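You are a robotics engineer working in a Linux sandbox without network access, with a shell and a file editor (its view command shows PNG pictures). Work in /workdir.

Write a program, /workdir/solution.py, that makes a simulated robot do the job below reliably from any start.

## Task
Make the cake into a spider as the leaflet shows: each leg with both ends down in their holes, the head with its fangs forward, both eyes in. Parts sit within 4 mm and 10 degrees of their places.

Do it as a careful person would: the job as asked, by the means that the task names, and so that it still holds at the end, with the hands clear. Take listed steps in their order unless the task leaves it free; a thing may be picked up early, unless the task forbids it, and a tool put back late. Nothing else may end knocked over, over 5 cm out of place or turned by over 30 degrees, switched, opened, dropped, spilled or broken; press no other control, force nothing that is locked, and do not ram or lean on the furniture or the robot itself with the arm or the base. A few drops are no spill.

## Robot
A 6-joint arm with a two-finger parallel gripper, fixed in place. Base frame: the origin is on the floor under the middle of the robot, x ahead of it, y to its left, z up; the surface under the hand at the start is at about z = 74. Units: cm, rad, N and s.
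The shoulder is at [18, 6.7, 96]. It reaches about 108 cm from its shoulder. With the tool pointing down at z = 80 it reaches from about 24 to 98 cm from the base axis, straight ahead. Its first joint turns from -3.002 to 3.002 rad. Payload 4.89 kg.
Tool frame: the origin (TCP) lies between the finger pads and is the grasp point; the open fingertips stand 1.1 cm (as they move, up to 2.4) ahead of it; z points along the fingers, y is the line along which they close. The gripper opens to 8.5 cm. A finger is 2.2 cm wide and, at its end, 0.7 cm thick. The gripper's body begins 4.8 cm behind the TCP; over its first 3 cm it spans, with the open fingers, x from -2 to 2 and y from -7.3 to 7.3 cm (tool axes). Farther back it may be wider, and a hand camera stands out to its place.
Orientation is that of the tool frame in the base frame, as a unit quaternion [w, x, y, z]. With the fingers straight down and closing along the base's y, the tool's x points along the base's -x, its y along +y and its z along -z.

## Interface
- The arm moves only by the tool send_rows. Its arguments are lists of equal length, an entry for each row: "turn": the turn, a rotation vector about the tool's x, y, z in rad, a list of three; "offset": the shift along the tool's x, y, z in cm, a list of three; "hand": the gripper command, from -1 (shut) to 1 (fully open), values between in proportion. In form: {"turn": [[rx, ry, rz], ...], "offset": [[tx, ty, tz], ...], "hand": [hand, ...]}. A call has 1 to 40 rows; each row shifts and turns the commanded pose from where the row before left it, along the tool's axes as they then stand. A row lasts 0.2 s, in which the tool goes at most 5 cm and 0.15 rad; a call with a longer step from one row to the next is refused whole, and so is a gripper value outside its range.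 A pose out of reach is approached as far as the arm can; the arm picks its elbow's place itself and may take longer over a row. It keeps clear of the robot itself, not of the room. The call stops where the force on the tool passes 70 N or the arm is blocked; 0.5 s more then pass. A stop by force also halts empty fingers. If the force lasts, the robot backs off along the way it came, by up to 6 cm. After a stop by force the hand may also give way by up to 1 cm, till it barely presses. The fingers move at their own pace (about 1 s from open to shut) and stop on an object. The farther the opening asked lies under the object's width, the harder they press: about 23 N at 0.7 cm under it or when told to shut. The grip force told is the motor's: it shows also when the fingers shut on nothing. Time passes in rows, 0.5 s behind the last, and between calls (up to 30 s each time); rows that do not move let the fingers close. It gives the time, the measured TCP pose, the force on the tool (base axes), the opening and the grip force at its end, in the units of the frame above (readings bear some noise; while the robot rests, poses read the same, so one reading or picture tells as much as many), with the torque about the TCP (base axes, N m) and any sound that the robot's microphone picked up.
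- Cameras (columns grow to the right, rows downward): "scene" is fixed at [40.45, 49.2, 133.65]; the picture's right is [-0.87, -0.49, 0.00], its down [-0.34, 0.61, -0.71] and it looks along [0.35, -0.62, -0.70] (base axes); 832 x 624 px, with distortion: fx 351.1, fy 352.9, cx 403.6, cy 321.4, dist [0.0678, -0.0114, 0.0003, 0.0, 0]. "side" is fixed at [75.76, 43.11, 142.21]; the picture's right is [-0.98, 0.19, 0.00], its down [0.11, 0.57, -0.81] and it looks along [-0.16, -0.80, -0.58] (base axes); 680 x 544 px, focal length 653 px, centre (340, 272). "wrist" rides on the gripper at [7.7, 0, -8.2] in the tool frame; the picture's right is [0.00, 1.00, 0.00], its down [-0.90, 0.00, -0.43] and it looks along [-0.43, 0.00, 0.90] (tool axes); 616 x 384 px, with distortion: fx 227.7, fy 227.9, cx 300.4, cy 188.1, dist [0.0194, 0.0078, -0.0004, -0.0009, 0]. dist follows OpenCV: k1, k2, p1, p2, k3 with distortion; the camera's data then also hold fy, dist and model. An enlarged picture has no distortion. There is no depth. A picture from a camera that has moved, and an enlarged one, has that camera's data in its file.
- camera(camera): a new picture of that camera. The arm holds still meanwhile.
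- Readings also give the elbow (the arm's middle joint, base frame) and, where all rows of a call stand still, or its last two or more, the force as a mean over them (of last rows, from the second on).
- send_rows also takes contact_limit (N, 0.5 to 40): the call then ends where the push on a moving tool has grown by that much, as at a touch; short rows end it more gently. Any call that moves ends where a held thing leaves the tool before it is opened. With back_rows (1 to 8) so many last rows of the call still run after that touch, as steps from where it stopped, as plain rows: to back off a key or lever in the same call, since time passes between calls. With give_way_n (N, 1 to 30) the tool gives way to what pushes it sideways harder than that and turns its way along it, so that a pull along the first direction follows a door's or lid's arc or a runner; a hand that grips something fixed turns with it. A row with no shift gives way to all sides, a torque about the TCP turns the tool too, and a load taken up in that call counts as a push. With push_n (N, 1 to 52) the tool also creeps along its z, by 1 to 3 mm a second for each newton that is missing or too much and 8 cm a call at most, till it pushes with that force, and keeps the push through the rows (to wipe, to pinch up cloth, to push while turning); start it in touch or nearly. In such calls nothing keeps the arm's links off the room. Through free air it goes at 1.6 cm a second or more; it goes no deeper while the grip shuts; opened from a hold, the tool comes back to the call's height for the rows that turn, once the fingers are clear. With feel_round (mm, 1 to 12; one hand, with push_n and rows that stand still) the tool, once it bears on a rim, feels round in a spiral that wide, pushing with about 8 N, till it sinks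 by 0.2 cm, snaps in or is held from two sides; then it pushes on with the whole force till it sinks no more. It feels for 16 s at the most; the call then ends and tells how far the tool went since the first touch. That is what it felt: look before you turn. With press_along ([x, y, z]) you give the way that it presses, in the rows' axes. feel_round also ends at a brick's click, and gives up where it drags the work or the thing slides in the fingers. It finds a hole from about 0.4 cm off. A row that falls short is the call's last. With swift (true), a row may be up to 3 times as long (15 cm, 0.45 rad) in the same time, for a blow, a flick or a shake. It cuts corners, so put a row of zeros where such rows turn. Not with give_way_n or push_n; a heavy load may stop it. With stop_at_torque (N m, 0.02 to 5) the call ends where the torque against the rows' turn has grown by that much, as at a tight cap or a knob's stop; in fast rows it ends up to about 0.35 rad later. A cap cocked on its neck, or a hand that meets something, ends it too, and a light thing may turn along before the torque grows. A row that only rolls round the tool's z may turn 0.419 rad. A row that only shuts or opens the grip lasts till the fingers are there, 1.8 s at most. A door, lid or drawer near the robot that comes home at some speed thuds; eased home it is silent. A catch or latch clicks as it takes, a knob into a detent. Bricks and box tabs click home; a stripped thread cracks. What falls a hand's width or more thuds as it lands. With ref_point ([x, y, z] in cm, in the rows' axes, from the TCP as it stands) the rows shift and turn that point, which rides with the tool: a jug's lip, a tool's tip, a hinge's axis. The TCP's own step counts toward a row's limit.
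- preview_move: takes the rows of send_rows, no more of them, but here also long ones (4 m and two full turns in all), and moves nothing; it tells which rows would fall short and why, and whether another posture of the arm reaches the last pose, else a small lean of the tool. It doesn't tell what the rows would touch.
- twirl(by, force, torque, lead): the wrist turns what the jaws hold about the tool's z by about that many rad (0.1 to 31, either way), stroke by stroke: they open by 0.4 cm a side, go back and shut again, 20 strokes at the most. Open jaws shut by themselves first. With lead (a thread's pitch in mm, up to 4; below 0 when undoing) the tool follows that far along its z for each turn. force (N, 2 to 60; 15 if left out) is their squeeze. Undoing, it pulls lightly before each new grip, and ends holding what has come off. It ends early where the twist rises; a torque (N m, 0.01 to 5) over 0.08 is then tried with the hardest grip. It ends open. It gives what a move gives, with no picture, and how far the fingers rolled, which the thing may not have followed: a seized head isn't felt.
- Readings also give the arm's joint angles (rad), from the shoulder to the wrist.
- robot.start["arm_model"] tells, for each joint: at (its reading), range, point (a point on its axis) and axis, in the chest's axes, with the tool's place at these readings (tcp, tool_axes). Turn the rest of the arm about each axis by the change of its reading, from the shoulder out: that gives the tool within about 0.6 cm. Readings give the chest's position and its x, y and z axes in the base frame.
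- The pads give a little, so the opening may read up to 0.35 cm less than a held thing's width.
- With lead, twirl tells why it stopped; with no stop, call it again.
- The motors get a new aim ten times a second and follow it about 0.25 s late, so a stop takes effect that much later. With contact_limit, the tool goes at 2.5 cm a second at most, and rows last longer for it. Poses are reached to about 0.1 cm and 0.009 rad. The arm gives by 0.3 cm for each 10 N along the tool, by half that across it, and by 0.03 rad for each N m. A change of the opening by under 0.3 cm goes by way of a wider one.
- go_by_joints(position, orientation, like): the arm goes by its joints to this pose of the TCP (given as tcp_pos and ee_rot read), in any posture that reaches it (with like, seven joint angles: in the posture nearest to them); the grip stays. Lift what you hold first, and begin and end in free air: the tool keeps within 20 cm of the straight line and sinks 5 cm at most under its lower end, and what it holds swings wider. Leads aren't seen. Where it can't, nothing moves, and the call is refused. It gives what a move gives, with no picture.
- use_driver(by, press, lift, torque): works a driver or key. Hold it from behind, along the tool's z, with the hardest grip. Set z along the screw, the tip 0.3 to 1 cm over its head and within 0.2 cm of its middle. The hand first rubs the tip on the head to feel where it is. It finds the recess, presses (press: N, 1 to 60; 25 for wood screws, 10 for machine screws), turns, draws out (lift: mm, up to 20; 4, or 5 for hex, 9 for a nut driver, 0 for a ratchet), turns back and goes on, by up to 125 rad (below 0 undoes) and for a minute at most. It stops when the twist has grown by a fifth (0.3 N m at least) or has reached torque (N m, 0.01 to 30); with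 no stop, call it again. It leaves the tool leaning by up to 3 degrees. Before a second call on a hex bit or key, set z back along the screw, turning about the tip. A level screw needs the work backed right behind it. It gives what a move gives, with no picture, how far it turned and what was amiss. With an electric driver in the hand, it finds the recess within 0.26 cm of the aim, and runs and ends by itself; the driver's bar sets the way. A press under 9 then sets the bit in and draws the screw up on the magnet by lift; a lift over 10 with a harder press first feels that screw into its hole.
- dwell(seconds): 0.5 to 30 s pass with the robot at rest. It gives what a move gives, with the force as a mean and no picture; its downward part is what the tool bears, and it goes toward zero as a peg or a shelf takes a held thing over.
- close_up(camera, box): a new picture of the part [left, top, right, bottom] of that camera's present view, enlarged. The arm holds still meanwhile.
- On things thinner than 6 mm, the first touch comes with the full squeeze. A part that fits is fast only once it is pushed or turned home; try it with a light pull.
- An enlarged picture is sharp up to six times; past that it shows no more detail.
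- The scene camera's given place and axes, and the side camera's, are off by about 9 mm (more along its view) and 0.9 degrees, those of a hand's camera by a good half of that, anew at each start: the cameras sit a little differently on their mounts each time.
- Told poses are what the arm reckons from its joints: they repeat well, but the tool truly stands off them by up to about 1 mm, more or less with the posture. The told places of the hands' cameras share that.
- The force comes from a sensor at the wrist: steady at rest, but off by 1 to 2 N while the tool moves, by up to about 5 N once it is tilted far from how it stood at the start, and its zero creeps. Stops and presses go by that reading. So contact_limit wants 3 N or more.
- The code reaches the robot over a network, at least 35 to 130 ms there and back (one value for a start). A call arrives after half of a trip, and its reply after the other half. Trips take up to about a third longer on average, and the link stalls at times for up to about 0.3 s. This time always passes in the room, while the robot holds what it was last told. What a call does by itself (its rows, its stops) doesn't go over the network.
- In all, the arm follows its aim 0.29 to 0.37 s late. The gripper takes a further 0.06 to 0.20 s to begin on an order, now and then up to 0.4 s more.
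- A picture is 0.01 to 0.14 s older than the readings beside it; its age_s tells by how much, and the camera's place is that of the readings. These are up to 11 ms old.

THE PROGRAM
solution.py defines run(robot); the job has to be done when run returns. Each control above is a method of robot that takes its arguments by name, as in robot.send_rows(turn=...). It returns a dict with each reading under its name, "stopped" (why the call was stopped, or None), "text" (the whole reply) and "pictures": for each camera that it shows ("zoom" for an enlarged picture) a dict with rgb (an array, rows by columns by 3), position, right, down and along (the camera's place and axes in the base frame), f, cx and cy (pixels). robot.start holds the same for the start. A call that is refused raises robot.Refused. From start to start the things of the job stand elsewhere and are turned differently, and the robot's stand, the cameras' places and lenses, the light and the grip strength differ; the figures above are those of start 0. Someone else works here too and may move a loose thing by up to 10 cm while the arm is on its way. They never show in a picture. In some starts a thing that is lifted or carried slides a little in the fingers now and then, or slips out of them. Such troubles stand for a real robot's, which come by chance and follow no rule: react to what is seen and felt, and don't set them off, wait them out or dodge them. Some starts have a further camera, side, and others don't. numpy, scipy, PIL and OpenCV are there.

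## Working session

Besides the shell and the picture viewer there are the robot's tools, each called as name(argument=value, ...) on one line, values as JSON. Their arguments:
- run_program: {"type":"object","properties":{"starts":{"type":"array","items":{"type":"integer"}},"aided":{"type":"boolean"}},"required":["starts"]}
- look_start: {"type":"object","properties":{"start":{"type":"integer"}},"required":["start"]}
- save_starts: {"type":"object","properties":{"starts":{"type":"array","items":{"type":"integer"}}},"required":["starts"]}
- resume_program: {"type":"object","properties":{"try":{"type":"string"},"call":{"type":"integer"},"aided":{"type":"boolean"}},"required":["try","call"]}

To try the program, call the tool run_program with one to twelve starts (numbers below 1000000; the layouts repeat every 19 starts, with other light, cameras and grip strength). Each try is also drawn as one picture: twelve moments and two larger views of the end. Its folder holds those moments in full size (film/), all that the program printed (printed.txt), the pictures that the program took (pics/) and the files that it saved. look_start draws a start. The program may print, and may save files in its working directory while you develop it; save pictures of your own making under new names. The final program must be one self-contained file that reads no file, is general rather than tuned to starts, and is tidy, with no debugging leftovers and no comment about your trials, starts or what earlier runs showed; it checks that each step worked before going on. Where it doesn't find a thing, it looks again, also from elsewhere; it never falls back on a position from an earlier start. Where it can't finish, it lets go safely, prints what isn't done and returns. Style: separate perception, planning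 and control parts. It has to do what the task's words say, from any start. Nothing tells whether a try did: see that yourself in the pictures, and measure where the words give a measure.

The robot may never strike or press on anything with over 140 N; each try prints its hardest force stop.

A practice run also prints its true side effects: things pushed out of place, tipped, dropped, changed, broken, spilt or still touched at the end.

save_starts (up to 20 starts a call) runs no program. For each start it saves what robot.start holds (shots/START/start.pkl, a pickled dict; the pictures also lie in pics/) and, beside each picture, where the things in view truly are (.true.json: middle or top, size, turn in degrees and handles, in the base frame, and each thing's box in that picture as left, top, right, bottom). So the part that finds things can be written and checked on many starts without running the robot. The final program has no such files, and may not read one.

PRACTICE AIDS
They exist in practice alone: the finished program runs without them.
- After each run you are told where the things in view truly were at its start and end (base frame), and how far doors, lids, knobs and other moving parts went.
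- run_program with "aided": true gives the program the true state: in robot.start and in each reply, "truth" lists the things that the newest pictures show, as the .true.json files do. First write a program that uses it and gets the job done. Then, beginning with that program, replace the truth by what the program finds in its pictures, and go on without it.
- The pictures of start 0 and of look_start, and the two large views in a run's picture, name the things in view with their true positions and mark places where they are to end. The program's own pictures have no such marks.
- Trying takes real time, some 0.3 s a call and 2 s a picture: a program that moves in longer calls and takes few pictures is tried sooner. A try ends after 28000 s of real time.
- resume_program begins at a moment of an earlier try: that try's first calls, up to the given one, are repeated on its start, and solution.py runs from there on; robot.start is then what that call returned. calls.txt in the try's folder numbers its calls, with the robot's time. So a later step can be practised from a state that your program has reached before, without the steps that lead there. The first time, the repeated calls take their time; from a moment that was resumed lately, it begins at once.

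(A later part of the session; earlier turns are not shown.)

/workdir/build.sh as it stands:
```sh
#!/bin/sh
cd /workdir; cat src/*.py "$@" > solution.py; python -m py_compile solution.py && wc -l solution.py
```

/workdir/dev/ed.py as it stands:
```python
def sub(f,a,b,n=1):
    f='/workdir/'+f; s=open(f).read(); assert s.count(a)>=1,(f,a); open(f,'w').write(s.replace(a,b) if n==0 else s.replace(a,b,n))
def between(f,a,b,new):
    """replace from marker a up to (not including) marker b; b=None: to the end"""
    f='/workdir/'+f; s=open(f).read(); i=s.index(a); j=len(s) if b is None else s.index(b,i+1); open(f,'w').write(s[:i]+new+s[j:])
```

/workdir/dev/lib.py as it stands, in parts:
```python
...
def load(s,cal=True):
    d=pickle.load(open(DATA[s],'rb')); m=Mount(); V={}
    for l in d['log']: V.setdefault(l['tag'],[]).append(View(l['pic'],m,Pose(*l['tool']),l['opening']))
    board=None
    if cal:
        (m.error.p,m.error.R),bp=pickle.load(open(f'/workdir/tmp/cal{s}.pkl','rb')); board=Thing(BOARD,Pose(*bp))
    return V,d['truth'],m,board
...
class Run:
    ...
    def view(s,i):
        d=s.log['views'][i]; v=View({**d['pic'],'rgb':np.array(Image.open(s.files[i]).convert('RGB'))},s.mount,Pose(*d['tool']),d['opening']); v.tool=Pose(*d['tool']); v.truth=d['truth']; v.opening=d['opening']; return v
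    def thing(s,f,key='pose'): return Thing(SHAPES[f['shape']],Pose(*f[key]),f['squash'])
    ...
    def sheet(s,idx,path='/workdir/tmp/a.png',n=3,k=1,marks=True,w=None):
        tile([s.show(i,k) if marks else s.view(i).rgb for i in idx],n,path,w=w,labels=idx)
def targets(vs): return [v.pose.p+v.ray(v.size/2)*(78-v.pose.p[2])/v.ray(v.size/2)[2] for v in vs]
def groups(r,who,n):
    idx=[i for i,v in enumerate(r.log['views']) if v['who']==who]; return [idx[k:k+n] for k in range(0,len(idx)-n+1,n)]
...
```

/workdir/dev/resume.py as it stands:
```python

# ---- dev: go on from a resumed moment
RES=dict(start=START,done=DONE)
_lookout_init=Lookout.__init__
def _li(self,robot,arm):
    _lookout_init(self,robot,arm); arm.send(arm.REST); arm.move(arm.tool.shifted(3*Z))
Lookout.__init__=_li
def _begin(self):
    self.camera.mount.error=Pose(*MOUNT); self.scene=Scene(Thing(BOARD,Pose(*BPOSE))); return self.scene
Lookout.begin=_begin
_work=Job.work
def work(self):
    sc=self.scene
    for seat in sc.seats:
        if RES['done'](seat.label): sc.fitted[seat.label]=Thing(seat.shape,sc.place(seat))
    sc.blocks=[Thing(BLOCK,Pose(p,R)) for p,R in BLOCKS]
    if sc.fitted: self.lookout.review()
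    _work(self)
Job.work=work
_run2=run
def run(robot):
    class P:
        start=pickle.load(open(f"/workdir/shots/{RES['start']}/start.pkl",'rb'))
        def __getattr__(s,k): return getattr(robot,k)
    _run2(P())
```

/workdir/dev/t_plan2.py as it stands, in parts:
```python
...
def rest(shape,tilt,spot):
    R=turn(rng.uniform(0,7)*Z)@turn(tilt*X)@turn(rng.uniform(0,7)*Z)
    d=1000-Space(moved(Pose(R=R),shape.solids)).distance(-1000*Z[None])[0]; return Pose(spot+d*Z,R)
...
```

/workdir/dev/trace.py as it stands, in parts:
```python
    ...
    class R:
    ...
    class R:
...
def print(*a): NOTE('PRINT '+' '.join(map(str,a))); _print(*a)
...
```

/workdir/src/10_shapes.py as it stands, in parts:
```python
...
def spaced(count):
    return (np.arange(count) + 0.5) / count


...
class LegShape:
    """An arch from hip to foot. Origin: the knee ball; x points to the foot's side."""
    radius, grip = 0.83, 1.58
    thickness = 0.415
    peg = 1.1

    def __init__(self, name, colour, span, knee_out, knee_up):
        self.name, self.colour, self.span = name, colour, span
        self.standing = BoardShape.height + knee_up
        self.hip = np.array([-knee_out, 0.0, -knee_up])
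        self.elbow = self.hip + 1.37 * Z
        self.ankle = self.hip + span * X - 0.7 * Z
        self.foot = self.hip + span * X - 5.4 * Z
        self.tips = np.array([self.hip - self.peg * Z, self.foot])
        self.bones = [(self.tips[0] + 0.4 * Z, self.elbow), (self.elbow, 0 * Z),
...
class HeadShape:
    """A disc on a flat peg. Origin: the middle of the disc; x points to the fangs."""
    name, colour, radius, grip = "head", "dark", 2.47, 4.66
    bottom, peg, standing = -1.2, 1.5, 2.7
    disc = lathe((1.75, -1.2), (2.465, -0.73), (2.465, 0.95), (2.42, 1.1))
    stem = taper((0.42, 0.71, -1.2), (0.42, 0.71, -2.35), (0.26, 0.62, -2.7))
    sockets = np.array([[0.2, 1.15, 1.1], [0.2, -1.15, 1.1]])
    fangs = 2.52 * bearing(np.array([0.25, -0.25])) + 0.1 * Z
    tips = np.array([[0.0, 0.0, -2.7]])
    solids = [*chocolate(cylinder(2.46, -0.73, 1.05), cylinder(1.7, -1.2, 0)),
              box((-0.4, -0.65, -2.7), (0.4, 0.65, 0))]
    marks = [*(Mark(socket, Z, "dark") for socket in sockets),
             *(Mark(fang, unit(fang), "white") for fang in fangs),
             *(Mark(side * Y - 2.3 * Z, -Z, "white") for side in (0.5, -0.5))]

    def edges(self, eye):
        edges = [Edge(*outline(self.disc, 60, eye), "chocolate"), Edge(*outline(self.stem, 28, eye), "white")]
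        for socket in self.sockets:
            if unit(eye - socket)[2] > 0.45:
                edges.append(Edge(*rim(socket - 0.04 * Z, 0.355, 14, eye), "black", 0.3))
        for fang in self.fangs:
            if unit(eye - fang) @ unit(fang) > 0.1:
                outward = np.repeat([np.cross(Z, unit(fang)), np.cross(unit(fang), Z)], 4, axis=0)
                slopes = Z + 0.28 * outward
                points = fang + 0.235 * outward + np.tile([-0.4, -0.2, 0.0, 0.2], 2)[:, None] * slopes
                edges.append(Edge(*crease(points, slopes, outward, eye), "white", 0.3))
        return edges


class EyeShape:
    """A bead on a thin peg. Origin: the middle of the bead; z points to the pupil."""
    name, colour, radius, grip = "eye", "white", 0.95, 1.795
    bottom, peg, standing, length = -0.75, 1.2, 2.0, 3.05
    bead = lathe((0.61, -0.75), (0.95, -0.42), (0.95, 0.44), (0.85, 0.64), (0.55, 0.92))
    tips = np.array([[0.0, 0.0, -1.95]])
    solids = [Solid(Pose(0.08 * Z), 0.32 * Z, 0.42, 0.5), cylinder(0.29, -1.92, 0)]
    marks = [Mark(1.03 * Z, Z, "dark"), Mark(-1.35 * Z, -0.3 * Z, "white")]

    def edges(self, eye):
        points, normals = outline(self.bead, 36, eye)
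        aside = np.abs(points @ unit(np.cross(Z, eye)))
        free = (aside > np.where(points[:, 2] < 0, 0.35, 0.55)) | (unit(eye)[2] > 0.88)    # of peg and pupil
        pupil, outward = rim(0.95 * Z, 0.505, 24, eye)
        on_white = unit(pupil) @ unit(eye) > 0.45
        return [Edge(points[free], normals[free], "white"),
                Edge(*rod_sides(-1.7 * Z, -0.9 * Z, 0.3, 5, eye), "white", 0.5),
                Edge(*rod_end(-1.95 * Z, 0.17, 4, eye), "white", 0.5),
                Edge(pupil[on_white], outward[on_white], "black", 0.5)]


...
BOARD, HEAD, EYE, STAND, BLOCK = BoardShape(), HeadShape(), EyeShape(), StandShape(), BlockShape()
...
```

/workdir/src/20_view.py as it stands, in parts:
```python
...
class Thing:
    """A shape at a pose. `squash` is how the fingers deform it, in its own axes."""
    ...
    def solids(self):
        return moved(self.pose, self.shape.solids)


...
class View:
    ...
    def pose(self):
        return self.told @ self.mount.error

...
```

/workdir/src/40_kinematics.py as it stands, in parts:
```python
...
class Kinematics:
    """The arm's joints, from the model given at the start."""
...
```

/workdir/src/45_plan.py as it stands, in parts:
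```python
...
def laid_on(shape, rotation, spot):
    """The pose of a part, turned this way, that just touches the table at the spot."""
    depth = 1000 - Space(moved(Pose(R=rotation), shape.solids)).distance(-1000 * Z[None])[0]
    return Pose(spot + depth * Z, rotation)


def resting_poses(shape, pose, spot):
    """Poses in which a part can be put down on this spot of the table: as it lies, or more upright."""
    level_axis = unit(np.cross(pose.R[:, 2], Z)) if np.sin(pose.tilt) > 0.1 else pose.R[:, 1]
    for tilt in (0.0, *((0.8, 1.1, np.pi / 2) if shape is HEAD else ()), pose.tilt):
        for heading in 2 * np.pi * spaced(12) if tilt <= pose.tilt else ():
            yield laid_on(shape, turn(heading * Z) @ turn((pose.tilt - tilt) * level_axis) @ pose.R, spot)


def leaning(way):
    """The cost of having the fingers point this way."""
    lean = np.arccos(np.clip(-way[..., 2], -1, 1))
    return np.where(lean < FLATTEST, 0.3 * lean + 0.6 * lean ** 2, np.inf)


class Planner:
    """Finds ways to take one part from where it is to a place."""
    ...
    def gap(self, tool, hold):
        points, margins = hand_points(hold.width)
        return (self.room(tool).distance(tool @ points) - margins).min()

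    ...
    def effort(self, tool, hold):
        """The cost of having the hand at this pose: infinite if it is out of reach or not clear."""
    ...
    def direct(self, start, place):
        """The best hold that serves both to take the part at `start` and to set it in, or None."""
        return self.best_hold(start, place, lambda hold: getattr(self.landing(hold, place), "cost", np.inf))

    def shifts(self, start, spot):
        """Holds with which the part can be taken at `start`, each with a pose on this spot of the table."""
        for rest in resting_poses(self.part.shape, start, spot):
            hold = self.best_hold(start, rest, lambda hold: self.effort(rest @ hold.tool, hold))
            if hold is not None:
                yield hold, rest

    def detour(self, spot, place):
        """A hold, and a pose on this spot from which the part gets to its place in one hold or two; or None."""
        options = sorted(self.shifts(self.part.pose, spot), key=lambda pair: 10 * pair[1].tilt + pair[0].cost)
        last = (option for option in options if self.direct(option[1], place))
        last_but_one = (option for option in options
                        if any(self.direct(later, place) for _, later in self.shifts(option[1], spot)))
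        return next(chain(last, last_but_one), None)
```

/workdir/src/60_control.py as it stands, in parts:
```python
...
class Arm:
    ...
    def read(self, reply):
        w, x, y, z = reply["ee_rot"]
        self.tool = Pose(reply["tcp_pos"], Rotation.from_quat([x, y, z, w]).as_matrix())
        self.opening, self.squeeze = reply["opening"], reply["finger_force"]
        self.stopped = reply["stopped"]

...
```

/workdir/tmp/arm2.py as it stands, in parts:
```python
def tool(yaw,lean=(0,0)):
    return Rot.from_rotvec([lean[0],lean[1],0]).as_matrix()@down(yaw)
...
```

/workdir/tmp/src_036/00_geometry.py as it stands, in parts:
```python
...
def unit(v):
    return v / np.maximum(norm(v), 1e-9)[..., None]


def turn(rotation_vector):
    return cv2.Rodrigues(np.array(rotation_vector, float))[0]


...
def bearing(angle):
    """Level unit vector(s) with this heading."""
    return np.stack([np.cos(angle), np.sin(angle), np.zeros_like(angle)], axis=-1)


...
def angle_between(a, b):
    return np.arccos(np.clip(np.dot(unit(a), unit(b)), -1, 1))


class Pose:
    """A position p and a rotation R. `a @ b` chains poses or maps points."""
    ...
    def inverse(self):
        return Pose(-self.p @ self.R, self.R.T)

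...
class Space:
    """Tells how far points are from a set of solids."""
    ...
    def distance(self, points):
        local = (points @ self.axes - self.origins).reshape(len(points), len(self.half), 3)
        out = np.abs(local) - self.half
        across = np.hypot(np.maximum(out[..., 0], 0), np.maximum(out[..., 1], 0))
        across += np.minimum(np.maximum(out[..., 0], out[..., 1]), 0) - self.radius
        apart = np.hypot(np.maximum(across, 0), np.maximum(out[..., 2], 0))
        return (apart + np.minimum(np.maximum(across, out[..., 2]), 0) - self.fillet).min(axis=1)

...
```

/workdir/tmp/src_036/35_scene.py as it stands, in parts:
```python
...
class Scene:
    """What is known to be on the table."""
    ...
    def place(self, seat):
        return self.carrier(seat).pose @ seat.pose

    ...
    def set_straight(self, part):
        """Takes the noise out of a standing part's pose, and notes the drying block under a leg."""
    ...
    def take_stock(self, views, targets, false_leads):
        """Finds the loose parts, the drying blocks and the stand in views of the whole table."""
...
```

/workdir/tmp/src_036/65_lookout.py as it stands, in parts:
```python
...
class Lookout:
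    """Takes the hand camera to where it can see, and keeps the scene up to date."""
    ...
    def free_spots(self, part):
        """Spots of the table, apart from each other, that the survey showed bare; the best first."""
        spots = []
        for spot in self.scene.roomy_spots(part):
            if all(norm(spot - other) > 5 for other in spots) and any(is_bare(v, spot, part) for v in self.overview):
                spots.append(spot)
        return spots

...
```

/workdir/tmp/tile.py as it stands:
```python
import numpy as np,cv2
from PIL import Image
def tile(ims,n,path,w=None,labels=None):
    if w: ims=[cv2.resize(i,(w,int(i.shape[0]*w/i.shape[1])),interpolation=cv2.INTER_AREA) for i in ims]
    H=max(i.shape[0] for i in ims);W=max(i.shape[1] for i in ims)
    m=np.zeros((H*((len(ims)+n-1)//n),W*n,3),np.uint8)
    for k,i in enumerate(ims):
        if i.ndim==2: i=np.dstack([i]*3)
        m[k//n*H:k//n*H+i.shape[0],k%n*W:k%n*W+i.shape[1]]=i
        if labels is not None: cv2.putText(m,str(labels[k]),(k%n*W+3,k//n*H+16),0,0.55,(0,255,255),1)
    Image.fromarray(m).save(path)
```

```bash
cd /workdir && cat dev/lib.py; grep -n "left eye" -A60 runs/037_start61/trace.txt | cut -c1-200 | grep -v "fit review" | head -90
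```

```text
import sys,glob,pickle,json,time,os
sys.path.insert(0,'/workdir/tmp')
from tile import tile
def load_src(names=None):
    return ''.join(open(f).read() for f in sorted(glob.glob('/workdir/src/*.py')))
exec(compile(load_src(),'/workdir/tmp/_src.py','exec'))
open('/workdir/tmp/_src.py','w').write(load_src())
np.set_printoptions(suppress=True,linewidth=200,precision=3)
def tool_of(r):
    q=r['ee_rot']; return Pose(r['tcp_pos'],Rotation.from_quat([*q[1:],q[0]]).as_matrix())
def truths(s):
    out=[]
    for f in sorted(glob.glob(f'/workdir/shots/{s}/pics/*.true.json')):
        d=json.load(open(f)); d=d if isinstance(d,list) else d.get('things',d)
        for t in d:
            if not any(o['name']==t['name'] and o['centre']==t['centre'] for o in out): out.append(t)
    return out
def draw(view,things,k=2,reach=.2,blockers=()):
    im=cv2.resize(view.rgb,None,fx=k,fy=k,interpolation=cv2.INTER_CUBIC)
    for t in things:
        P,N,o=measure_edges(t,view,reach,blockers)
        for q,d in zip(view.project(P),o):
            c=(255,0,0) if np.isnan(d) else (0,255,255) if abs(d)<.05+.6/view.scale(t.pose.p) else (255,0,255)
            cv2.circle(im,tuple(np.round(((q+.5)*k-.5)*8).astype(int)),10,c,-1,cv2.LINE_AA,3)
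    return im
DATA={int(f.split('start')[1].split('/')[0]):f for f in glob.glob('/workdir/runs/00[78]_start*/data.pkl')}
def load(s,cal=True):
    d=pickle.load(open(DATA[s],'rb')); m=Mount(); V={}
    for l in d['log']: V.setdefault(l['tag'],[]).append(View(l['pic'],m,Pose(*l['tool']),l['opening']))
    board=None
    if cal:
        (m.error.p,m.error.R),bp=pickle.load(open(f'/workdir/tmp/cal{s}.pkl','rb')); board=Thing(BOARD,Pose(*bp))
    return V,d['truth'],m,board
def dimfit(make,par,cases,reaches,free,blockers=lambda c:(),sd=.3):
    """cases: list of dict(pose,views,spread,mount_spread); make(par)->shape"""
    for reach in reaches:
        H=np.eye(len(free))/sd**2; g=np.zeros(len(free)); res=[]
        for c in cases:
            th=Thing(make(par),c['pose']); c['q']=fit(th,c['views'],c['spread'],[reach],blockers(c),c.get('ms')); c['pose']=th.pose
            A=[];B=[];D=[]
            for v in c['views']:
                eye=th.pose.inverse()@v.pose.p
                allp=lambda sh: th.pose@np.vstack([e.points for e in sh.edges(eye) if reach<=e.reach])
                P0=allp(th.shape); P,N,o=measure_edges(th,v,reach,blockers(c))
                if not len(P): continue
                idx=np.argmin(norm(P[:,None]-P0[None]),1); ok=~np.isnan(o)
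                J=[]
                for k in free:
                    P1=allp(make({**par,k:par[k]+1e-4})); J.append(np.clip(((P1-P0)[idx]*N).sum(1)/1e-4,-20,20) if len(P1)==len(P0) else np.zeros(len(P)))
                A.append(np.array(J).T[ok]); B.append(np.hstack([leverage(th.pose,P,N),-leverage(v.pose,P,N)])[ok]); D.append(o[ok])
            A,B,D=np.vstack(A),np.vstack(B),np.concatenate(D); w=1/(1+(D/(reach*.3))**2)/.08**2
            S=np.diag(np.concatenate([c['spread'],c.get('ms') or [1e-6]*6])**-2.)
            K=np.linalg.inv((B.T*w)@B+S); AB=(A.T*w)@B
            H+=(A.T*w)@A-AB@K@AB.T; g+=(A.T*w)@D-AB@K@((B.T*w)@D); res.append(np.median(abs(D)))
        st=np.linalg.solve(H,g); par={**par,**{k:par[k]+d for k,d in zip(free,st)}}
        print(reach,round(np.mean(res),4),np.round(np.mean([c['q'] for c in cases]),3))
    print({k:(round(float(par[k]),3),round(float(e),3)) for k,e in zip(free,np.sqrt(np.diag(np.linalg.inv(H))))})
    return par
def true_legs(T):
    out=[]
    for t in T:
        if 'chocolate leg' in t['name']:
            L=LONG_LEG if 'long' in t['name'] else SHORT_LEG; y=np.radians(t['yaw'])
            out.append(Thing(L,Pose.upright(np.array(t['centre'])*[1,1,0]+(-L.hip[0]-L.span/2)*bearing(y)+(80.2-L.hip[2])*Z,y)))
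    return out
def wire(view,solids,im=None,k=2,col=(0,255,255)):
    if im is None: im=cv2.resize(view.rgb,None,fx=k,fy=k,interpolation=cv2.INTER_CUBIC)
    for s in solids:
        C=np.array(list(product((-1,1),repeat=3))); u=(view.project(s.pose@(C*(s.half+[s.radius,s.radius,0]+s.fillet)))+.5)*k
        for i,j in combinations(range(8),2):
            if (C[i]!=C[j]).sum()==1: cv2.line(im,tuple(np.int32(u[i]*8)),tuple(np.int32(u[j]*8)),col,1,cv2.LINE_AA,3)
    return im
from PIL import Image
SHAPES={s.name:s for s in (BOARD,HEAD,EYE,STAND,SHORT_LEG,LONG_LEG)}
class Run:
    def __init__(s,name):
        s.dir=glob.glob(f'/workdir/runs/{name}')[0]; s.log=pickle.load(open(s.dir+'/log.pkl','rb')); s.files=sorted(glob.glob(s.dir+'/pics/*_zoom.png'),key=lambda f:int(os.path.basename(f).split('_')[0]))
        s.mount=Mount(); s.mount.error=Pose(*s.log["fits"][-1]["mount"]); s.fits=s.log['fits']
    def view(s,i):
        d=s.log['views'][i]; v=View({**d['pic'],'rgb':np.array(Image.open(s.files[i]).convert('RGB'))},s.mount,Pose(*d['tool']),d['opening']); v.tool=Pose(*d['tool']); v.truth=d['truth']; v.opening=d['opening']; return v
    def thing(s,f,key='pose'): return Thing(SHAPES[f['shape']],Pose(*f[key]),f['squash'])
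    def blockers(s,f): return [Solid(Pose(p,R),h,r,fl,*(d or [round(r,2) in(6.5,.78,2.46,1.7) or round(fl,3) in(3.1,.415)])) for p,R,h,r,fl,*d in f['blockers']]
    def show(s,i,k=1):
        v=s.view(i); im=cv2.resize(v.rgb,None,fx=k,fy=k,interpolation=cv2.INTER_CUBIC); base=im.copy()
        for f in s.fits:
            if i in f['views'] and f['who']!='spot_stand':
                d=draw(v,[s.thing(f)],k,f['reaches'][-1],s.blockers(f)); m=(d!=base).any(2); im[m]=d[m]
        return im
    def sheet(s,idx,path='/workdir/tmp/a.png',n=3,k=1,marks=True,w=None):
        tile([s.show(i,k) if marks else s.view(i).rgb for i in idx],n,path,w=w,labels=idx)
def targets(vs): return [v.pose.p+v.ray(v.size/2)*(78-v.pose.p[2])/v.ray(v.size/2)[2] for v in vs]
def groups(r,who,n):
    idx=[i for i,v in enumerate(r.log['views']) if v['who']==who]; return [idx[k:k+n] for k in range(0,len(idx)-n+1,n)]
def truth(r,idx,name): 
    out=[]
    for i in idx:
        for t in r.log['views'][i]['truth']:
            if name in t['name'] and t['centre'] not in out: out.append(t['centre'])
    return out
197:== left eye t=510.3 call=271 from [ 34.5 -56.7  75.9] lean=0
198-  opening 2.90 -> 2.88 sq=0.1 f=[0.9, 0.2, -0.4]
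199-  fit confirm eye v79 q=0.97 d=[0.04 0.04 0.  ] r=[ 0. -0. -0.]
200-  creep(0.5, 4.0) left=[ 0.05 -0.06 -0.02] rot=0.2 f=[0.5, 0.2, 0.2] sq=0.1
201-  creep(0.3, 4.0) left=[0.05 0.02 0.05] rot=0.4 f=[0.6, 0.4, 0.9] sq=0.0
202-  opening 1.79 -> 1.77 sq=0.1 f=[1.0, 0.3, 0.3]
203-  mean squeeze 0.08
204-  opening 2.45 -> 2.48 sq=0.0 f=[1.1, 0.3, 0.2]
205-  opening 2.60 -> 2.55 sq=0.1 f=[1.3, 0.6, -0.1]
206-  fit confirm eye v80 q=0.00 d=[-0. -0.  0.] r=[0. 0. 0.]
207:PRINT left eye: the eye is no longer where it was
208-  fit spot_stand topper stand v81 q=0.94 d=[ 0.06  0.01 -0.01] r=[-0.   0.  -1.3]
209-survey: eye [ 31.3 -64.8  75.9] t0; eye [ 38.5 -50.3  75.1] t122 stand=True
210-  fit inspect eye v93 q=0.89 d=[ 0.05 -0.04 -0.04] r=[-1.9 -5.2 -0.7]
211-inspect: eye [ 38.45 -50.33  75.2 ] t126
212-  fit inspect eye v96 q=1.00 d=[-0.06 -0.07  0.1 ] r=[ 0.1 -0.1  1.3]
213-inspect: eye [ 31.2  -64.77  75.95] t0
214:== left eye t=637.3 call=324 from [ 31.2 -64.8  75.9] lean=0
215-  opening 2.90 -> 2.88 sq=0.1 f=[0.6, 0.6, -0.3]
216-  fit confirm eye v99 q=0.97 d=[ 0.04 -0.01  0.  ] r=[ 0. -0. -0.]
217-  creep(0.5, 4.0) left=[-0.03  0.01 -0.06] rot=0.1 f=[0.6, 0.6, 0.1] sq=0.1
218-  creep(0.3, 4.0) left=[-0.05  0.    0.03] rot=0.5 f=[1.0, 0.7, 0.1] sq=0.1
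219-  opening 1.79 -> 1.79 sq=0.4 f=[0.9, 1.0, 0.1]
220-  mean squeeze 0.64
221-  held eye v100 q=0.92 d=[-0.   -0.03  0.  ] r=[-0.1  0.8  0. ] z=78.40
222-  held eye v101 q=0.84 d=[0. 0. 0.] r=[0. 0. 0.] z=89.49
223-  fit watch_place head v101 q=0.91 d=[ 0.03 -0.01 -0.  ] r=[-0.  -0.  -0.3]
224-  held eye v102 q=0.84 d=[-0.    0.05  0.02] r=[-0.2  0.2  0. ] z=86.65
225-  fit watch_place head v102 q=0.98 d=[-0.04  0.01 -0.  ] r=[ 0. -0.  0.]
226-  creep(0.3, 4.0) left=[-0.01  0.08  0.04] rot=0.1 f=[0.7, 0.7, 0.0] sq=0.5
227-  creep(0.2, 4.0, 0.0) left=[ 0.02 -0.    0.06] rot=0.1 f=[1.5, 0.2, 0.3] sq=0.6
228-  held eye v103 q=0.86 d=[ 0.02 -0.    0.13] r=[-0.1  0.2  0. ] z=83.25
229-  lower drop=0.3 stir=0.0 ok=True off=[ 0.04 -0.01  0.09]
230-  opening 2.90 -> 2.88 sq=0.2 f=[0.9, -0.1, -0.5]
231-  fit inspect eye v104 q=0.90 d=[-0.   -0.    0.02] r=[-0.2 -2.  -1. ]
232-inspect: eye [ 38.46 -50.32  75.19] t129
233-PRINT right eye: no eye to take
234-  fit spot_stand topper stand v107 q=1.00 d=[ 0.01  0.03 -0.01] r=[ 0.   0.  -1.3]
235-survey: eye [ 38.5 -50.3  75.1] t128 stand=True
236-  fit inspect eye v119 q=0.89 d=[ 0.05 -0.07 -0.06] r=[-0.5 -0.9  0.9]
237-inspect: eye [ 38.46 -50.32  75.17] t127
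238-PRINT right eye: no eye to take
239-  fit spot_stand topper stand v122 q=0.85 d=[ 0.04 -0.01 -0.01] r=[-0.  -0.  -1.5]
240-survey: eye [ 38.6 -50.3  75.1] t126 stand=True
241-  fit inspect eye v134 q=0.90 d=[ 0.   -0.07 -0.06] r=[-1.2 -1.9 -0.1]
242-inspect: eye [ 38.47 -50.32  75.12] t128
243-PRINT right eye: no eye to take
244-  fit spot_stand topper stand v137 q=0.91 d=[ 0.03  0.   -0.  ] r=[ 0.   0.  -1.2]
245-survey: eye [ 38.5 -50.3  75.2] t126 stand=True
246-  fit inspect eye v149 q=0.89 d=[-0.01 -0.04 -0.01] r=[-0.5 -3.5  1.8]
247-inspect: eye [ 38.46 -50.33  75.16] t126
248-PRINT right eye: no eye to take
249-  fit spot_stand topper stand v152 q=0.98 d=[ 0.01 -0.02 -0.  ] r=[-0.   0.  -1.3]
250-survey: eye [ 38.5 -50.3  75.2] t125 stand=True
251-  fit inspect eye v164 q=0.88 d=[-0.04 -0.07 -0.02] r=[-1.  -1.9 -0.3]
252-inspect: eye [ 38.46 -50.32  75.15] t126
253-PRINT right eye: no eye to take
254-  fit spot_stand topper stand v167 q=0.84 d=[ 0.06 -0.   -0.01] r=[-0.   0.  -1.5]
255-survey: eye [ 38.5 -50.3  75.1] t126 stand=True
256-  fit inspect eye v179 q=0.90 d=[ 0.07 -0.05 -0.07] r=[-0.8 -2.7 -0.9]
257-inspect: eye [ 38.47 -50.32  75.18] t129
258-PRINT right eye: no eye to take
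259-  fit spot_stand topper stand v182 q=0.95 d=[ 0.02  0.01 -0.  ] r=[ 0.   0.  -1.3]
260-survey: eye [ 38.5 -50.4  75.1] t126 stand=True
261-  fit inspect eye v194 q=0.92 d=[ 0.04 -0.06 -0.03] r=[-0.7 -1.9  0.7]
262-inspect: eye [ 38.46 -50.32  75.15] t129
263-PRINT right eye: no eye to take
264-  fit spot_stand topper stand v197 q=0.90 d=[ 0.04 -0.01 -0.01] r=[ 0.   0.  -1.4]
265-survey: eye [ 38.5 -50.3  75.1] t127 stand=True
266-  fit inspect eye v209 q=0.89 d=[ 0.05 -0.1  -0.07] r=[-0.2  1.2  3.2]
267-inspect: eye [ 38.45 -50.31  75.17] t125
268-PRINT right eye: no eye to take
269-PRINT Not done: right eye
270-end t=1320.4 cpu=388
```

```bash
cd /workdir && python - <<'E'
exec(open('dev/lib.py').read())
r=Run('037_start61'); r.sheet([79,80,93,104,105,106],n=3,k=1)
print(r.log['views'][104]['truth'])
E
```

```text
[{'name': 'long chocolate leg', 'centre': [65.6, -23.9, 80.2], 'size': [8.7, 1.7, 10.7], 'yaw': 77.0, 'tilt': 0, 'foot_top_z': [74.8, 85.6]}, {'name': 'short chocolate leg', 'centre': [68.9, -26.4, 79.6], 'size': [7.1, 1.7, 9.6], 'yaw': 49.0, 'tilt': 0, 'foot_top_z': [74.8, 84.5]}, {'name': 'long chocolate leg', 'centre': [72.4, -33.6, 80.2], 'size': [8.7, 1.7, 10.7], 'yaw': -6.0, 'tilt': 0, 'foot_top_z': [74.8, 85.6]}, {'name': 'short chocolate leg', 'centre': [71.1, -29.6, 79.6], 'size': [7.1, 1.7, 9.6], 'yaw': 22.0, 'tilt': 1, 'foot_top_z': [74.8, 84.5]}, {'name': 'long chocolate leg', 'centre': [64.7, -41.2, 80.2], 'size': [8.7, 1.7, 10.7], 'yaw': -83.0, 'tilt': 0, 'foot_top_z': [74.8, 85.6]}, {'name': 'short chocolate leg', 'centre': [60.8, -40.0, 79.6], 'size': [7.1, 1.7, 9.6], 'yaw': -110.0, 'tilt': 0, 'foot_top_z': [74.8, 84.5]}, {'name': 'long chocolate leg', 'centre': [55.1, -34.5, 80.2], 'size': [8.7, 1.7, 10.7], 'yaw': -167.0, 'tilt': 0, 'foot_top_z':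 [74.8, 85.6]}, {'name': 'short chocolate leg', 'centre': [57.6, -37.7, 79.6], 'size': [7.1, 1.7, 9.6], 'yaw': -139.0, 'tilt': 0, 'foot_top_z': [74.8, 84.5]}, {'name': 'chocolate spider head', 'centre': [60.8, -29.6, 80.6], 'size': [5.0, 5.0, 3.8], 'yaw': -135.0, 'tilt': 0, 'foot_top_z': [78.7, 82.5]}, {'name': 'sugar eye', 'centre': [59.8, -30.4, 82.8], 'size': [1.9, 1.9, 3.0], 'yaw': 41.0, 'tilt': 0, 'foot_top_z': [81.3, 84.3]}, {'name': 'sugar eye', 'centre': [38.3, -50.7, 75.3], 'size': [1.9, 1.9, 3.0], 'yaw': -76.0, 'tilt': 128, 'foot_top_z': [73.4, 77.3]}, {'name': 'topper stand', 'centre': [32.2, -47.5, 75.1], 'size': [15.0, 6.0, 2.3], 'yaw': -138.0, 'tilt': 0, 'foot_top_z': [74.0, 76.3]}, {'name': 'drying block', 'centre': [47.6, -55.2, 77.1], 'size': [19.0, 11.2, 6.2], 'yaw': -134.0, 'tilt': 0, 'foot_top_z': [74.0, 80.2]}, {'name': 'cake board', 'centre': [64.5, -33.3, 78.4], 'size': [31.2, 23.2, 8.8], 'yaw': -135.0, 'tilt': 0, 'foot_top_z': [74.0, 82.8]}, {'name': 'leaflet', 'centre': [80.9, -49.9, 87.3], 'size': [42.0, 19.3, 26.5], 'yaw': -136.0, 'tilt': 0, 'foot_top_z': [74.0, 100.5]}]
```

View /workdir/tmp/a.png

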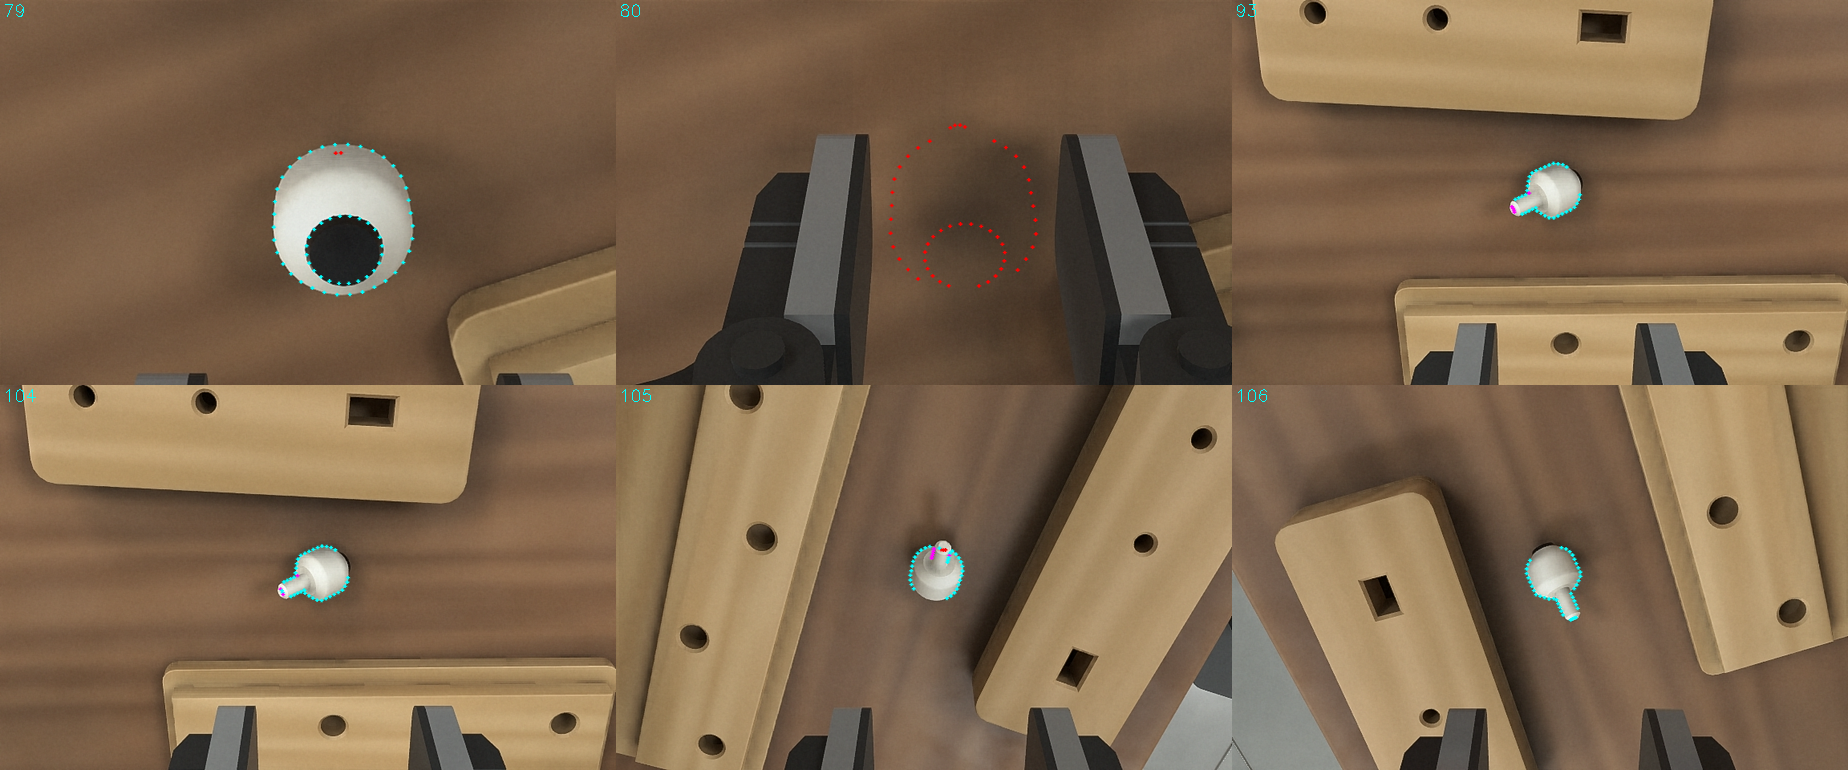

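```bash
cd /workdir && ls shots | tr '\n' ' '; cat dev/mkres.py
```

```text
0 1 10 11 12 13 14 15 16 17 18 2 3 4 47 5 6 7 8 9 """python dev/mkres.py START RUN 'lambda label: ...'"""
exec(open('/workdir/dev/lib.py').read())
r=Run(sys.argv[2]); T=[]
for i in groups(r,'survey',12)[0]:
    for t in r.log['views'][i]['truth']:
        if t['centre'] not in [o['centre'] for o in T]: T.append(t)
f=[f for f in r.fits if f['who'] in('begin','calibrate')][-1]
B=[((l.pose@Pose(l.shape.hip)).p.tolist(),l.pose.R.tolist()) for l in true_legs(T)]
open('/workdir/tmp/res.py','w').write(f'\nSTART={sys.argv[1]}; DONE={sys.argv[3]}; BLOCKS={B}; MOUNT={[x.tolist() for x in f["mount"]]}; BPOSE={[x.tolist() for x in f["pose"]]}\n'); print(len(B))
os.system('/workdir/build.sh dev/trace.py tmp/res.py dev/resume.py '+' '.join(sys.argv[4:]))
```

save_starts(starts=[61])

```text
shots/61: start.pkl, pics/000_scene.true.json, pics/000_wrist.true.json, pics/000_side.true.json
```

```bash
cd /workdir && cat dev/resume.py; cat > dev/t_61.py <<'E'
exec(open('/workdir/dev/lib.py').read())
def scene_from(name,s,k=-1):
    r=Run(name); G=groups(r,'survey',12)
    f=[f for f in r.fits if f['who'] in('begin','calibrate')][-1]
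    K=Kinematics(pickle.load(open(f'/workdir/shots/{s}/start.pkl','rb')))
    sc=Scene(Thing(BOARD,Pose(*f['pose']))); vs=[r.view(i) for i in G[0]]
    sc.take_stock(vs,targets(vs),[]); return r,K,sc,[r.view(i) for i in G[k]]
if __name__=='__main__':
    r,K,sc,vs=scene_from('037_start61',61); sc.loose=[]
    for seat in sc.seats[:-1]: sc.fitted[seat.label]=Thing(seat.shape,sc.place(seat))
    f=[f for f in r.fits if f['who']=='inspect'][-1]; part=r.thing(f); sc.set_straight(part); sc.loose=[part]
    pl=Planner(K,sc,part); print(part.pose.p,part.pose.R[:,2],sc.stand.pose.p,np.degrees(sc.stand.pose.heading))
    ok=[(pl.effort(part.pose@h.tool,h)+h.cost,h) for h in pl.holds if np.isfinite(leaning((part.pose@h.tool).R[:,2]))]
    print(len(pl.holds),len(ok),sum(np.isfinite(c) for c,_ in ok))
    for c,h in sorted(ok,key=lambda p:p[0])[:12]:
        t=part.pose@h.tool; print(round(c,2),h.width,'lean now',round(np.degrees(angle_between(t.R[:,2],-Z))),'in part',round(np.degrees(angle_between(h.tool.R[:,2],-Z))),round(pl.gap(t,h),2))
    lk=Lookout.__new__(Lookout); lk.scene=sc; lk.overview=vs
    sp=lk.free_spots(part); print(np.round(sp))
    for q in sp[:3]:
        t0=time.time(); print(q,[(round(np.degrees(rest.tilt))) for h,rest in pl.shifts(part.pose,q)],pl.detour(q,sc.place(sc.seats[-1])),time.time()-t0)
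E
python dev/t_61.py
```

```text
# ---- dev: go on from a resumed moment
RES=dict(start=START,done=DONE)
_lookout_init=Lookout.__init__
def _li(self,robot,arm):
    _lookout_init(self,robot,arm); arm.send(arm.REST); arm.move(arm.tool.shifted(3*Z))
Lookout.__init__=_li
def _begin(self):
    self.camera.mount.error=Pose(*MOUNT); self.scene=Scene(Thing(BOARD,Pose(*BPOSE))); return self.scene
Lookout.begin=_begin
_work=Job.work
def work(self):
    sc=self.scene
    for seat in sc.seats:
        if RES['done'](seat.label): sc.fitted[seat.label]=Thing(seat.shape,sc.place(seat))
    sc.blocks=[Thing(BLOCK,Pose(p,R)) for p,R in BLOCKS]
    if sc.fitted: self.lookout.review()
    _work(self)
Job.work=work
_run2=run
def run(robot):
    class P:
        start=pickle.load(open(f"/workdir/shots/{RES['start']}/start.pkl",'rb'))
        def __getattr__(s,k): return getattr(robot,k)
    _run2(P())
[ 38.448 -50.313  75.163] [ 0.446  0.673 -0.591] [ 32.269 -47.483  76.292] 132.71154772386714
6048 1224 184
0.32 1.9 lean now 11 in part 138 0.35
0.33 1.9 lean now 11 in part 138 0.35
0.36 1.9 lean now 11 in part 138 0.42
0.38 1.9 lean now 11 in part 138 0.42
0.38 1.9 lean now 11 in part 138 0.27
0.39 1.9 lean now 12 in part 115 0.31
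0.39 1.9 lean now 11 in part 138 0.27
0.4 1.9 lean now 12 in part 115 0.31
0.41 1.9 lean now 16 in part 138 0.33
0.41 1.9 lean now 16 in part 138 0.33
0.43 1.9 lean now 12 in part 115 0.38
0.44 1.9 lean now 16 in part 138 0.26
[[ 28. -67.  74.]
 [ 33. -71.  74.]
 [ 24. -62.  74.]
 [ 20. -58.  74.]
 [ 37. -75.  74.]
 [ 41. -37.  74.]
 [ 33. -62.  74.]
 [ 43. -77.  74.]
 [ 50. -75.  74.]
 [ 37. -67.  74.]
 [ 54. -71.  74.]
 [ 41. -71.  74.]
 [ 86. -22.  74.]
 [ 90. -17.  74.]]
[ 28.492 -66.582  73.904] [126, 126, 126, 126, 126, 126, 126, 126, 126, 126, 126, 126] None 0.9554011821746826
[ 32.759 -70.799  73.905] [126, 126, 126, 126, 126, 126, 126, 126, 126, 126, 126, 126] None 0.9365770816802979
[ 24.225 -62.364  73.903] [126, 126, 126, 126, 126, 126, 126, 126, 126, 126, 126, 126] None 1.0151984691619873
```

```bash
cd /workdir && python - <<'E'
import sys; sys.path.insert(0,'dev')
from ed import *
sub('src/45_plan.py','''    for tilt in (0.0, *((0.8, 1.1, np.pi / 2) if shape is HEAD else ()), pose.tilt):
        for heading in 2 * np.pi * spaced(12) if tilt <= pose.tilt else ():
            yield''','''    for tilt in (*(tilt for tilt in shape.resting_tilts if tilt < pose.tilt - 0.05), pose.tilt):
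        for heading in 2 * np.pi * spaced(12):
            yield''')
sub('src/10_shapes.py','''    thickness = 0.415
    peg = 1.1
''','''    thickness = 0.415
    peg = 1.1
    resting_tilts = ()
''')
sub('src/10_shapes.py','''    bottom, peg, standing = -1.2, 1.5, 2.7
''','''    bottom, peg, standing = -1.2, 1.5, 2.7
    resting_tilts = (0.0, 0.8, 1.1, np.pi / 2)
''')
sub('src/10_shapes.py','''    bottom, peg, standing, length = -0.75, 1.2, 2.0, 3.05
''','''    bottom, peg, standing, length = -0.75, 1.2, 2.0, 3.05
    resting_tilts = (0.0, np.pi / 2)
''')
E
cat > dev/t_plan3.py <<'E'
exec(open('/workdir/dev/lib.py').read())
rng=np.random.default_rng(int(sys.argv[1]))
def scene_of(s):
    V,T,m,b=load(s); vs=V['board'][:1]+V['survey']; K=Kinematics(pickle.load(open(f'shots/{s}/start.pkl','rb')))
    sc=Scene(b); sc.take_stock(vs,targets(vs),[]); return K,sc,vs
def rest(shape,tilt,spot):
    return laid_on(shape,turn(rng.uniform(0,7)*Z)@turn(tilt*X)@turn(rng.uniform(0,7)*Z),spot)
N=int(sys.argv[2]); SH={'eye':EYE,'head':HEAD}[sys.argv[3]]; bad=[]; tot=0
for s in [int(a) for a in sys.argv[4:]]:
    K,sc,vs=scene_of(s); homes=[p.pose.p for p in sc.loose if p.shape is SH]; sc.loose=[]
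    for seat in sc.seats[:-1 if SH is EYE else 8]: sc.fitted[seat.label]=Thing(seat.shape,sc.place(seat))
    seat=sc.seats[-1 if SH is EYE else 8]; out=[]
    for k in range(N):
        tilt=rng.choice((1.17,1.68,1.68,2.23,np.pi) if SH is EYE else (.77,.77,1.45,np.pi))
        while True:
            spot=homes[rng.integers(len(homes))]+rng.uniform(5,12)*bearing(rng.uniform(0,7)); spot[2]=sc.table_height
            part=Thing(SH,rest(SH,tilt,spot))
            if Space(sc.solids()+sc.leaflet).distance(part.pose@np.vstack([SH.bead if SH is EYE else SH.disc,SH.tips])).min()>0.05: break
        room=Space(sc.solids()+sc.leaflet).distance(part.pose.p[None])[0]
        sc.set_straight(part); sc.loose=[part]; t0=time.time(); txt=f't{np.degrees(tilt):.0f}:'; p0=part.pose; ok=False
        for n in range(5):
            pl=Planner(K,sc,part); h=pl.direct(part.pose,sc.place(seat))
            if h: txt+='D'; ok=True; break
            lk=Lookout.__new__(Lookout); lk.scene=sc; lk.overview=vs; dt=None
            for j,q in enumerate(lk.free_spots(part)[:8]):
                if dt:=pl.detour(q,sc.place(seat)): break
            if dt is None:
                nh=sum(np.isfinite(pl.effort(part.pose@h.tool,h)) for h in pl.holds if np.isfinite(leaning((part.pose@h.tool).R[:,2])))
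                txt+=f'NONE(room {room:.1f} holds {nh} at {np.round(sc.station.inverse()@spot)[:2]})'; break
            txt+=f'{np.degrees(dt[1].tilt):.0f},'; part.pose=dt[1]; sc.set_straight(part)
        tot+=1
        if not ok: bad.append((s,p0.p,p0.R))
        out.append(txt+(f'({time.time()-t0:.0f}s)' if time.time()-t0>8 else '')); sc.loose=[]
    print(s,' '.join(out),flush=True)
print(len(bad),'of',tot); pickle.dump(bad,open(f'/workdir/tmp/bad{sys.argv[1]}.pkl','wb'))
E
python dev/t_61.py | tail -3 | cut -c1-150
(OMP_NUM_THREADS=1 timeout 550 python dev/t_plan3.py 0 12 eye 0 2 4 6 8 13 > tmp/p0.txt 2>&1 &) ; OMP_NUM_THREADS=1 timeout 550 python dev/t_plan3.py 1 12 eye 1 3 5 7 9 14 > tmp/p1.txt 2>&1; sleep 15; cat tmp/p0.txt tmp/p1.txt
```

```text
[ 28.492 -66.582  73.904] [90, 90, 90, 90, 90, 90, 90, 90, 90, 90, 90, 90, 126, 126, 126, 126, 126, 126, 126, 126, 126, 126, 126, 126] (Hold(tool=<__m
[ 32.759 -70.799  73.905] [90, 90, 90, 90, 90, 90, 90, 90, 90, 90, 90, 90, 126, 126, 126, 126, 126, 126, 126, 126, 126, 126, 126, 126] (Hold(tool=<__m
[ 24.225 -62.364  73.903] [90, 90, 90, 90, 90, 90, 90, 90, 90, 90, 90, 90, 126, 126, 126, 126, 126, 126, 126, 126, 126, 126, 126, 126] (Hold(tool=<__m
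Traceback (most recent call last):
  File "/workdir/dev/t_plan3.py", line 10, in <module>
    K,sc,vs=scene_of(s); homes=[p.pose.p for p in sc.loose if p.shape is SH]; sc.loose=[]
            ~~~~~~~~^^^
  File "/workdir/dev/t_plan3.py", line 4, in scene_of
    V,T,m,b=load(s); vs=V['board'][:1]+V['survey']; K=Kinematics(pickle.load(open(f'shots/{s}/start.pkl','rb')))
            ~~~~^^^
  File "<string>", line 28, in load
KeyError: 1
```

```bash
cd /workdir && ls -d runs/00[78]_start*; sleep 100; cat tmp/p0.txt
```

```text
runs/007_start0
runs/008_start10
runs/008_start11
runs/008_start13
runs/008_start14
runs/008_start16
runs/008_start17
runs/008_start18
runs/008_start3
runs/008_start4
runs/008_start5
runs/008_start7
runs/008_start9
```

```bash
cd /workdir && cat tmp/p0.txt; pkill -f t_plan3; (OMP_NUM_THREADS=1 timeout 560 python dev/t_plan3.py 0 12 eye 0 4 10 13 16 18 > tmp/p0.txt 2>&1 &) ; OMP_NUM_THREADS=1 timeout 560 python dev/t_plan3.py 1 12 eye 3 5 7 9 14 17 > tmp/p1.txt 2>&1; sleep 5; cat tmp/p0.txt tmp/p1.txt
```

```text
0 t180:NONE(room 6.6 holds 380 at [ 5. 44.])(44s) t180:NONE(room 5.4 holds 160 at [-8. 44.])(37s) t180:90,D t67:D t67:NONE(room 1.7 holds 0 at [11. 29.]) t96:0,D(29s) t128:NONE(room 2.1 holds 0 at [-10.  41.]) t96:90,D t96:90,D t180:NONE(room 3.8 holds 122 at [-9. 43.])(37s) t128:128,90,D(12s) t67:D
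4 t96:90,D(8s) t128:90,D(10s) t128:90,D(11s) t96:0,D(31s) t128:90,D t180:90,90,D(16s) t128:90,D t96:90,D t96:90,D t67:D t67:D t67:D
10 t128:90,D t67:D t128:90,D t96:NONE(room 1.2 holds 0 at [ 5. 30.]) t128:90,D t96:D t67:D t180:180,180,180,180,180,(40s) t180:NONE(room 1.1 holds 0 at [ 5. 35.]) t67:D t180:180,180,180,180,180,(40s) t96:0,D(31s)
3 t96:0,D(33s) t67:D t96:NONE(room 1.1 holds 0 at [ 5. 30.]) t180:180,180,180,180,180,(110s) t96:D t180:180,180,180,180,180,(116s) t128:90,D(8s) t128:90,D t96:90,D t128:128,90,D(14s) t180:180,180,180,180,180,(111s) t128:90,D(9s)
```

```bash
cd /workdir && pkill -f t_plan3; python - <<'E'
import sys; sys.path.insert(0,'dev')
from ed import *
between('src/45_plan.py','def resting_poses','def leaning','''def resting_poses(shape, pose, spot):
    """Poses in which a part can be put down on this spot of the table: more upright, or as it lies."""
    axes = [unit(np.cross(pose.R[:, 2], Z))] if np.sin(pose.tilt) > 0.1 else bearing(2 * np.pi * spaced(5))
    tippings = [(pose.tilt - tilt) * axis for tilt in shape.resting_tilts if tilt < pose.tilt - 0.05 for axis in axes]
    for tipping, heading in product([*tippings, 0 * Z], 2 * np.pi * spaced(12)):
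        yield laid_on(shape, turn(heading * Z) @ turn(tipping) @ pose.R, spot)


''')
E
sed -e 's/(1.17,1.68,1.68,2.23,np.pi)/(np.pi,)/; s/(.77,.77,1.45,np.pi)/(np.pi,)/' dev/t_plan3.py > dev/t_plan4.py
(OMP_NUM_THREADS=1 timeout 560 python dev/t_plan4.py 0 5 eye 0 3 10 13 > tmp/p0.txt 2>&1 &) ; OMP_NUM_THREADS=1 timeout 560 python dev/t_plan4.py 1 4 head 3 0 14 17 > tmp/p1.txt 2>&1; sleep 5; cat tmp/p0.txt tmp/p1.txt
```

```text
3 t180:90,D t180:90,D t180:90,D t180:90,D
0 t180:90,D t180:90,D t180:90,D t180:90,D
14 t180:90,46,D t180:90,46,D t180:90,46,D t180:180,90,D
17 t180:90,0,D t180:90,D t180:180,90,D t180:90,0,D
0 of 16
```

```bash
cd /workdir && sleep 240; cat tmp/p0.txt; pgrep -f t_plan4
```

```text
0 t180:90,0,D(64s) t180:90,90,D(35s) t180:NONE(room 1.2 holds 4 at [-8. 40.])(47s) t180:90,90,D(63s) t180:90,90,D(37s)
10464
10466
```

```bash
cd /workdir && cat tmp/p0.txt; pkill -f t_plan4; ./build.sh dev/trace.py
```

```text
0 t180:90,0,D(64s) t180:90,90,D(35s) t180:NONE(room 1.2 holds 4 at [-8. 40.])(47s) t180:90,90,D(63s) t180:90,90,D(37s)
1900 solution.py
```

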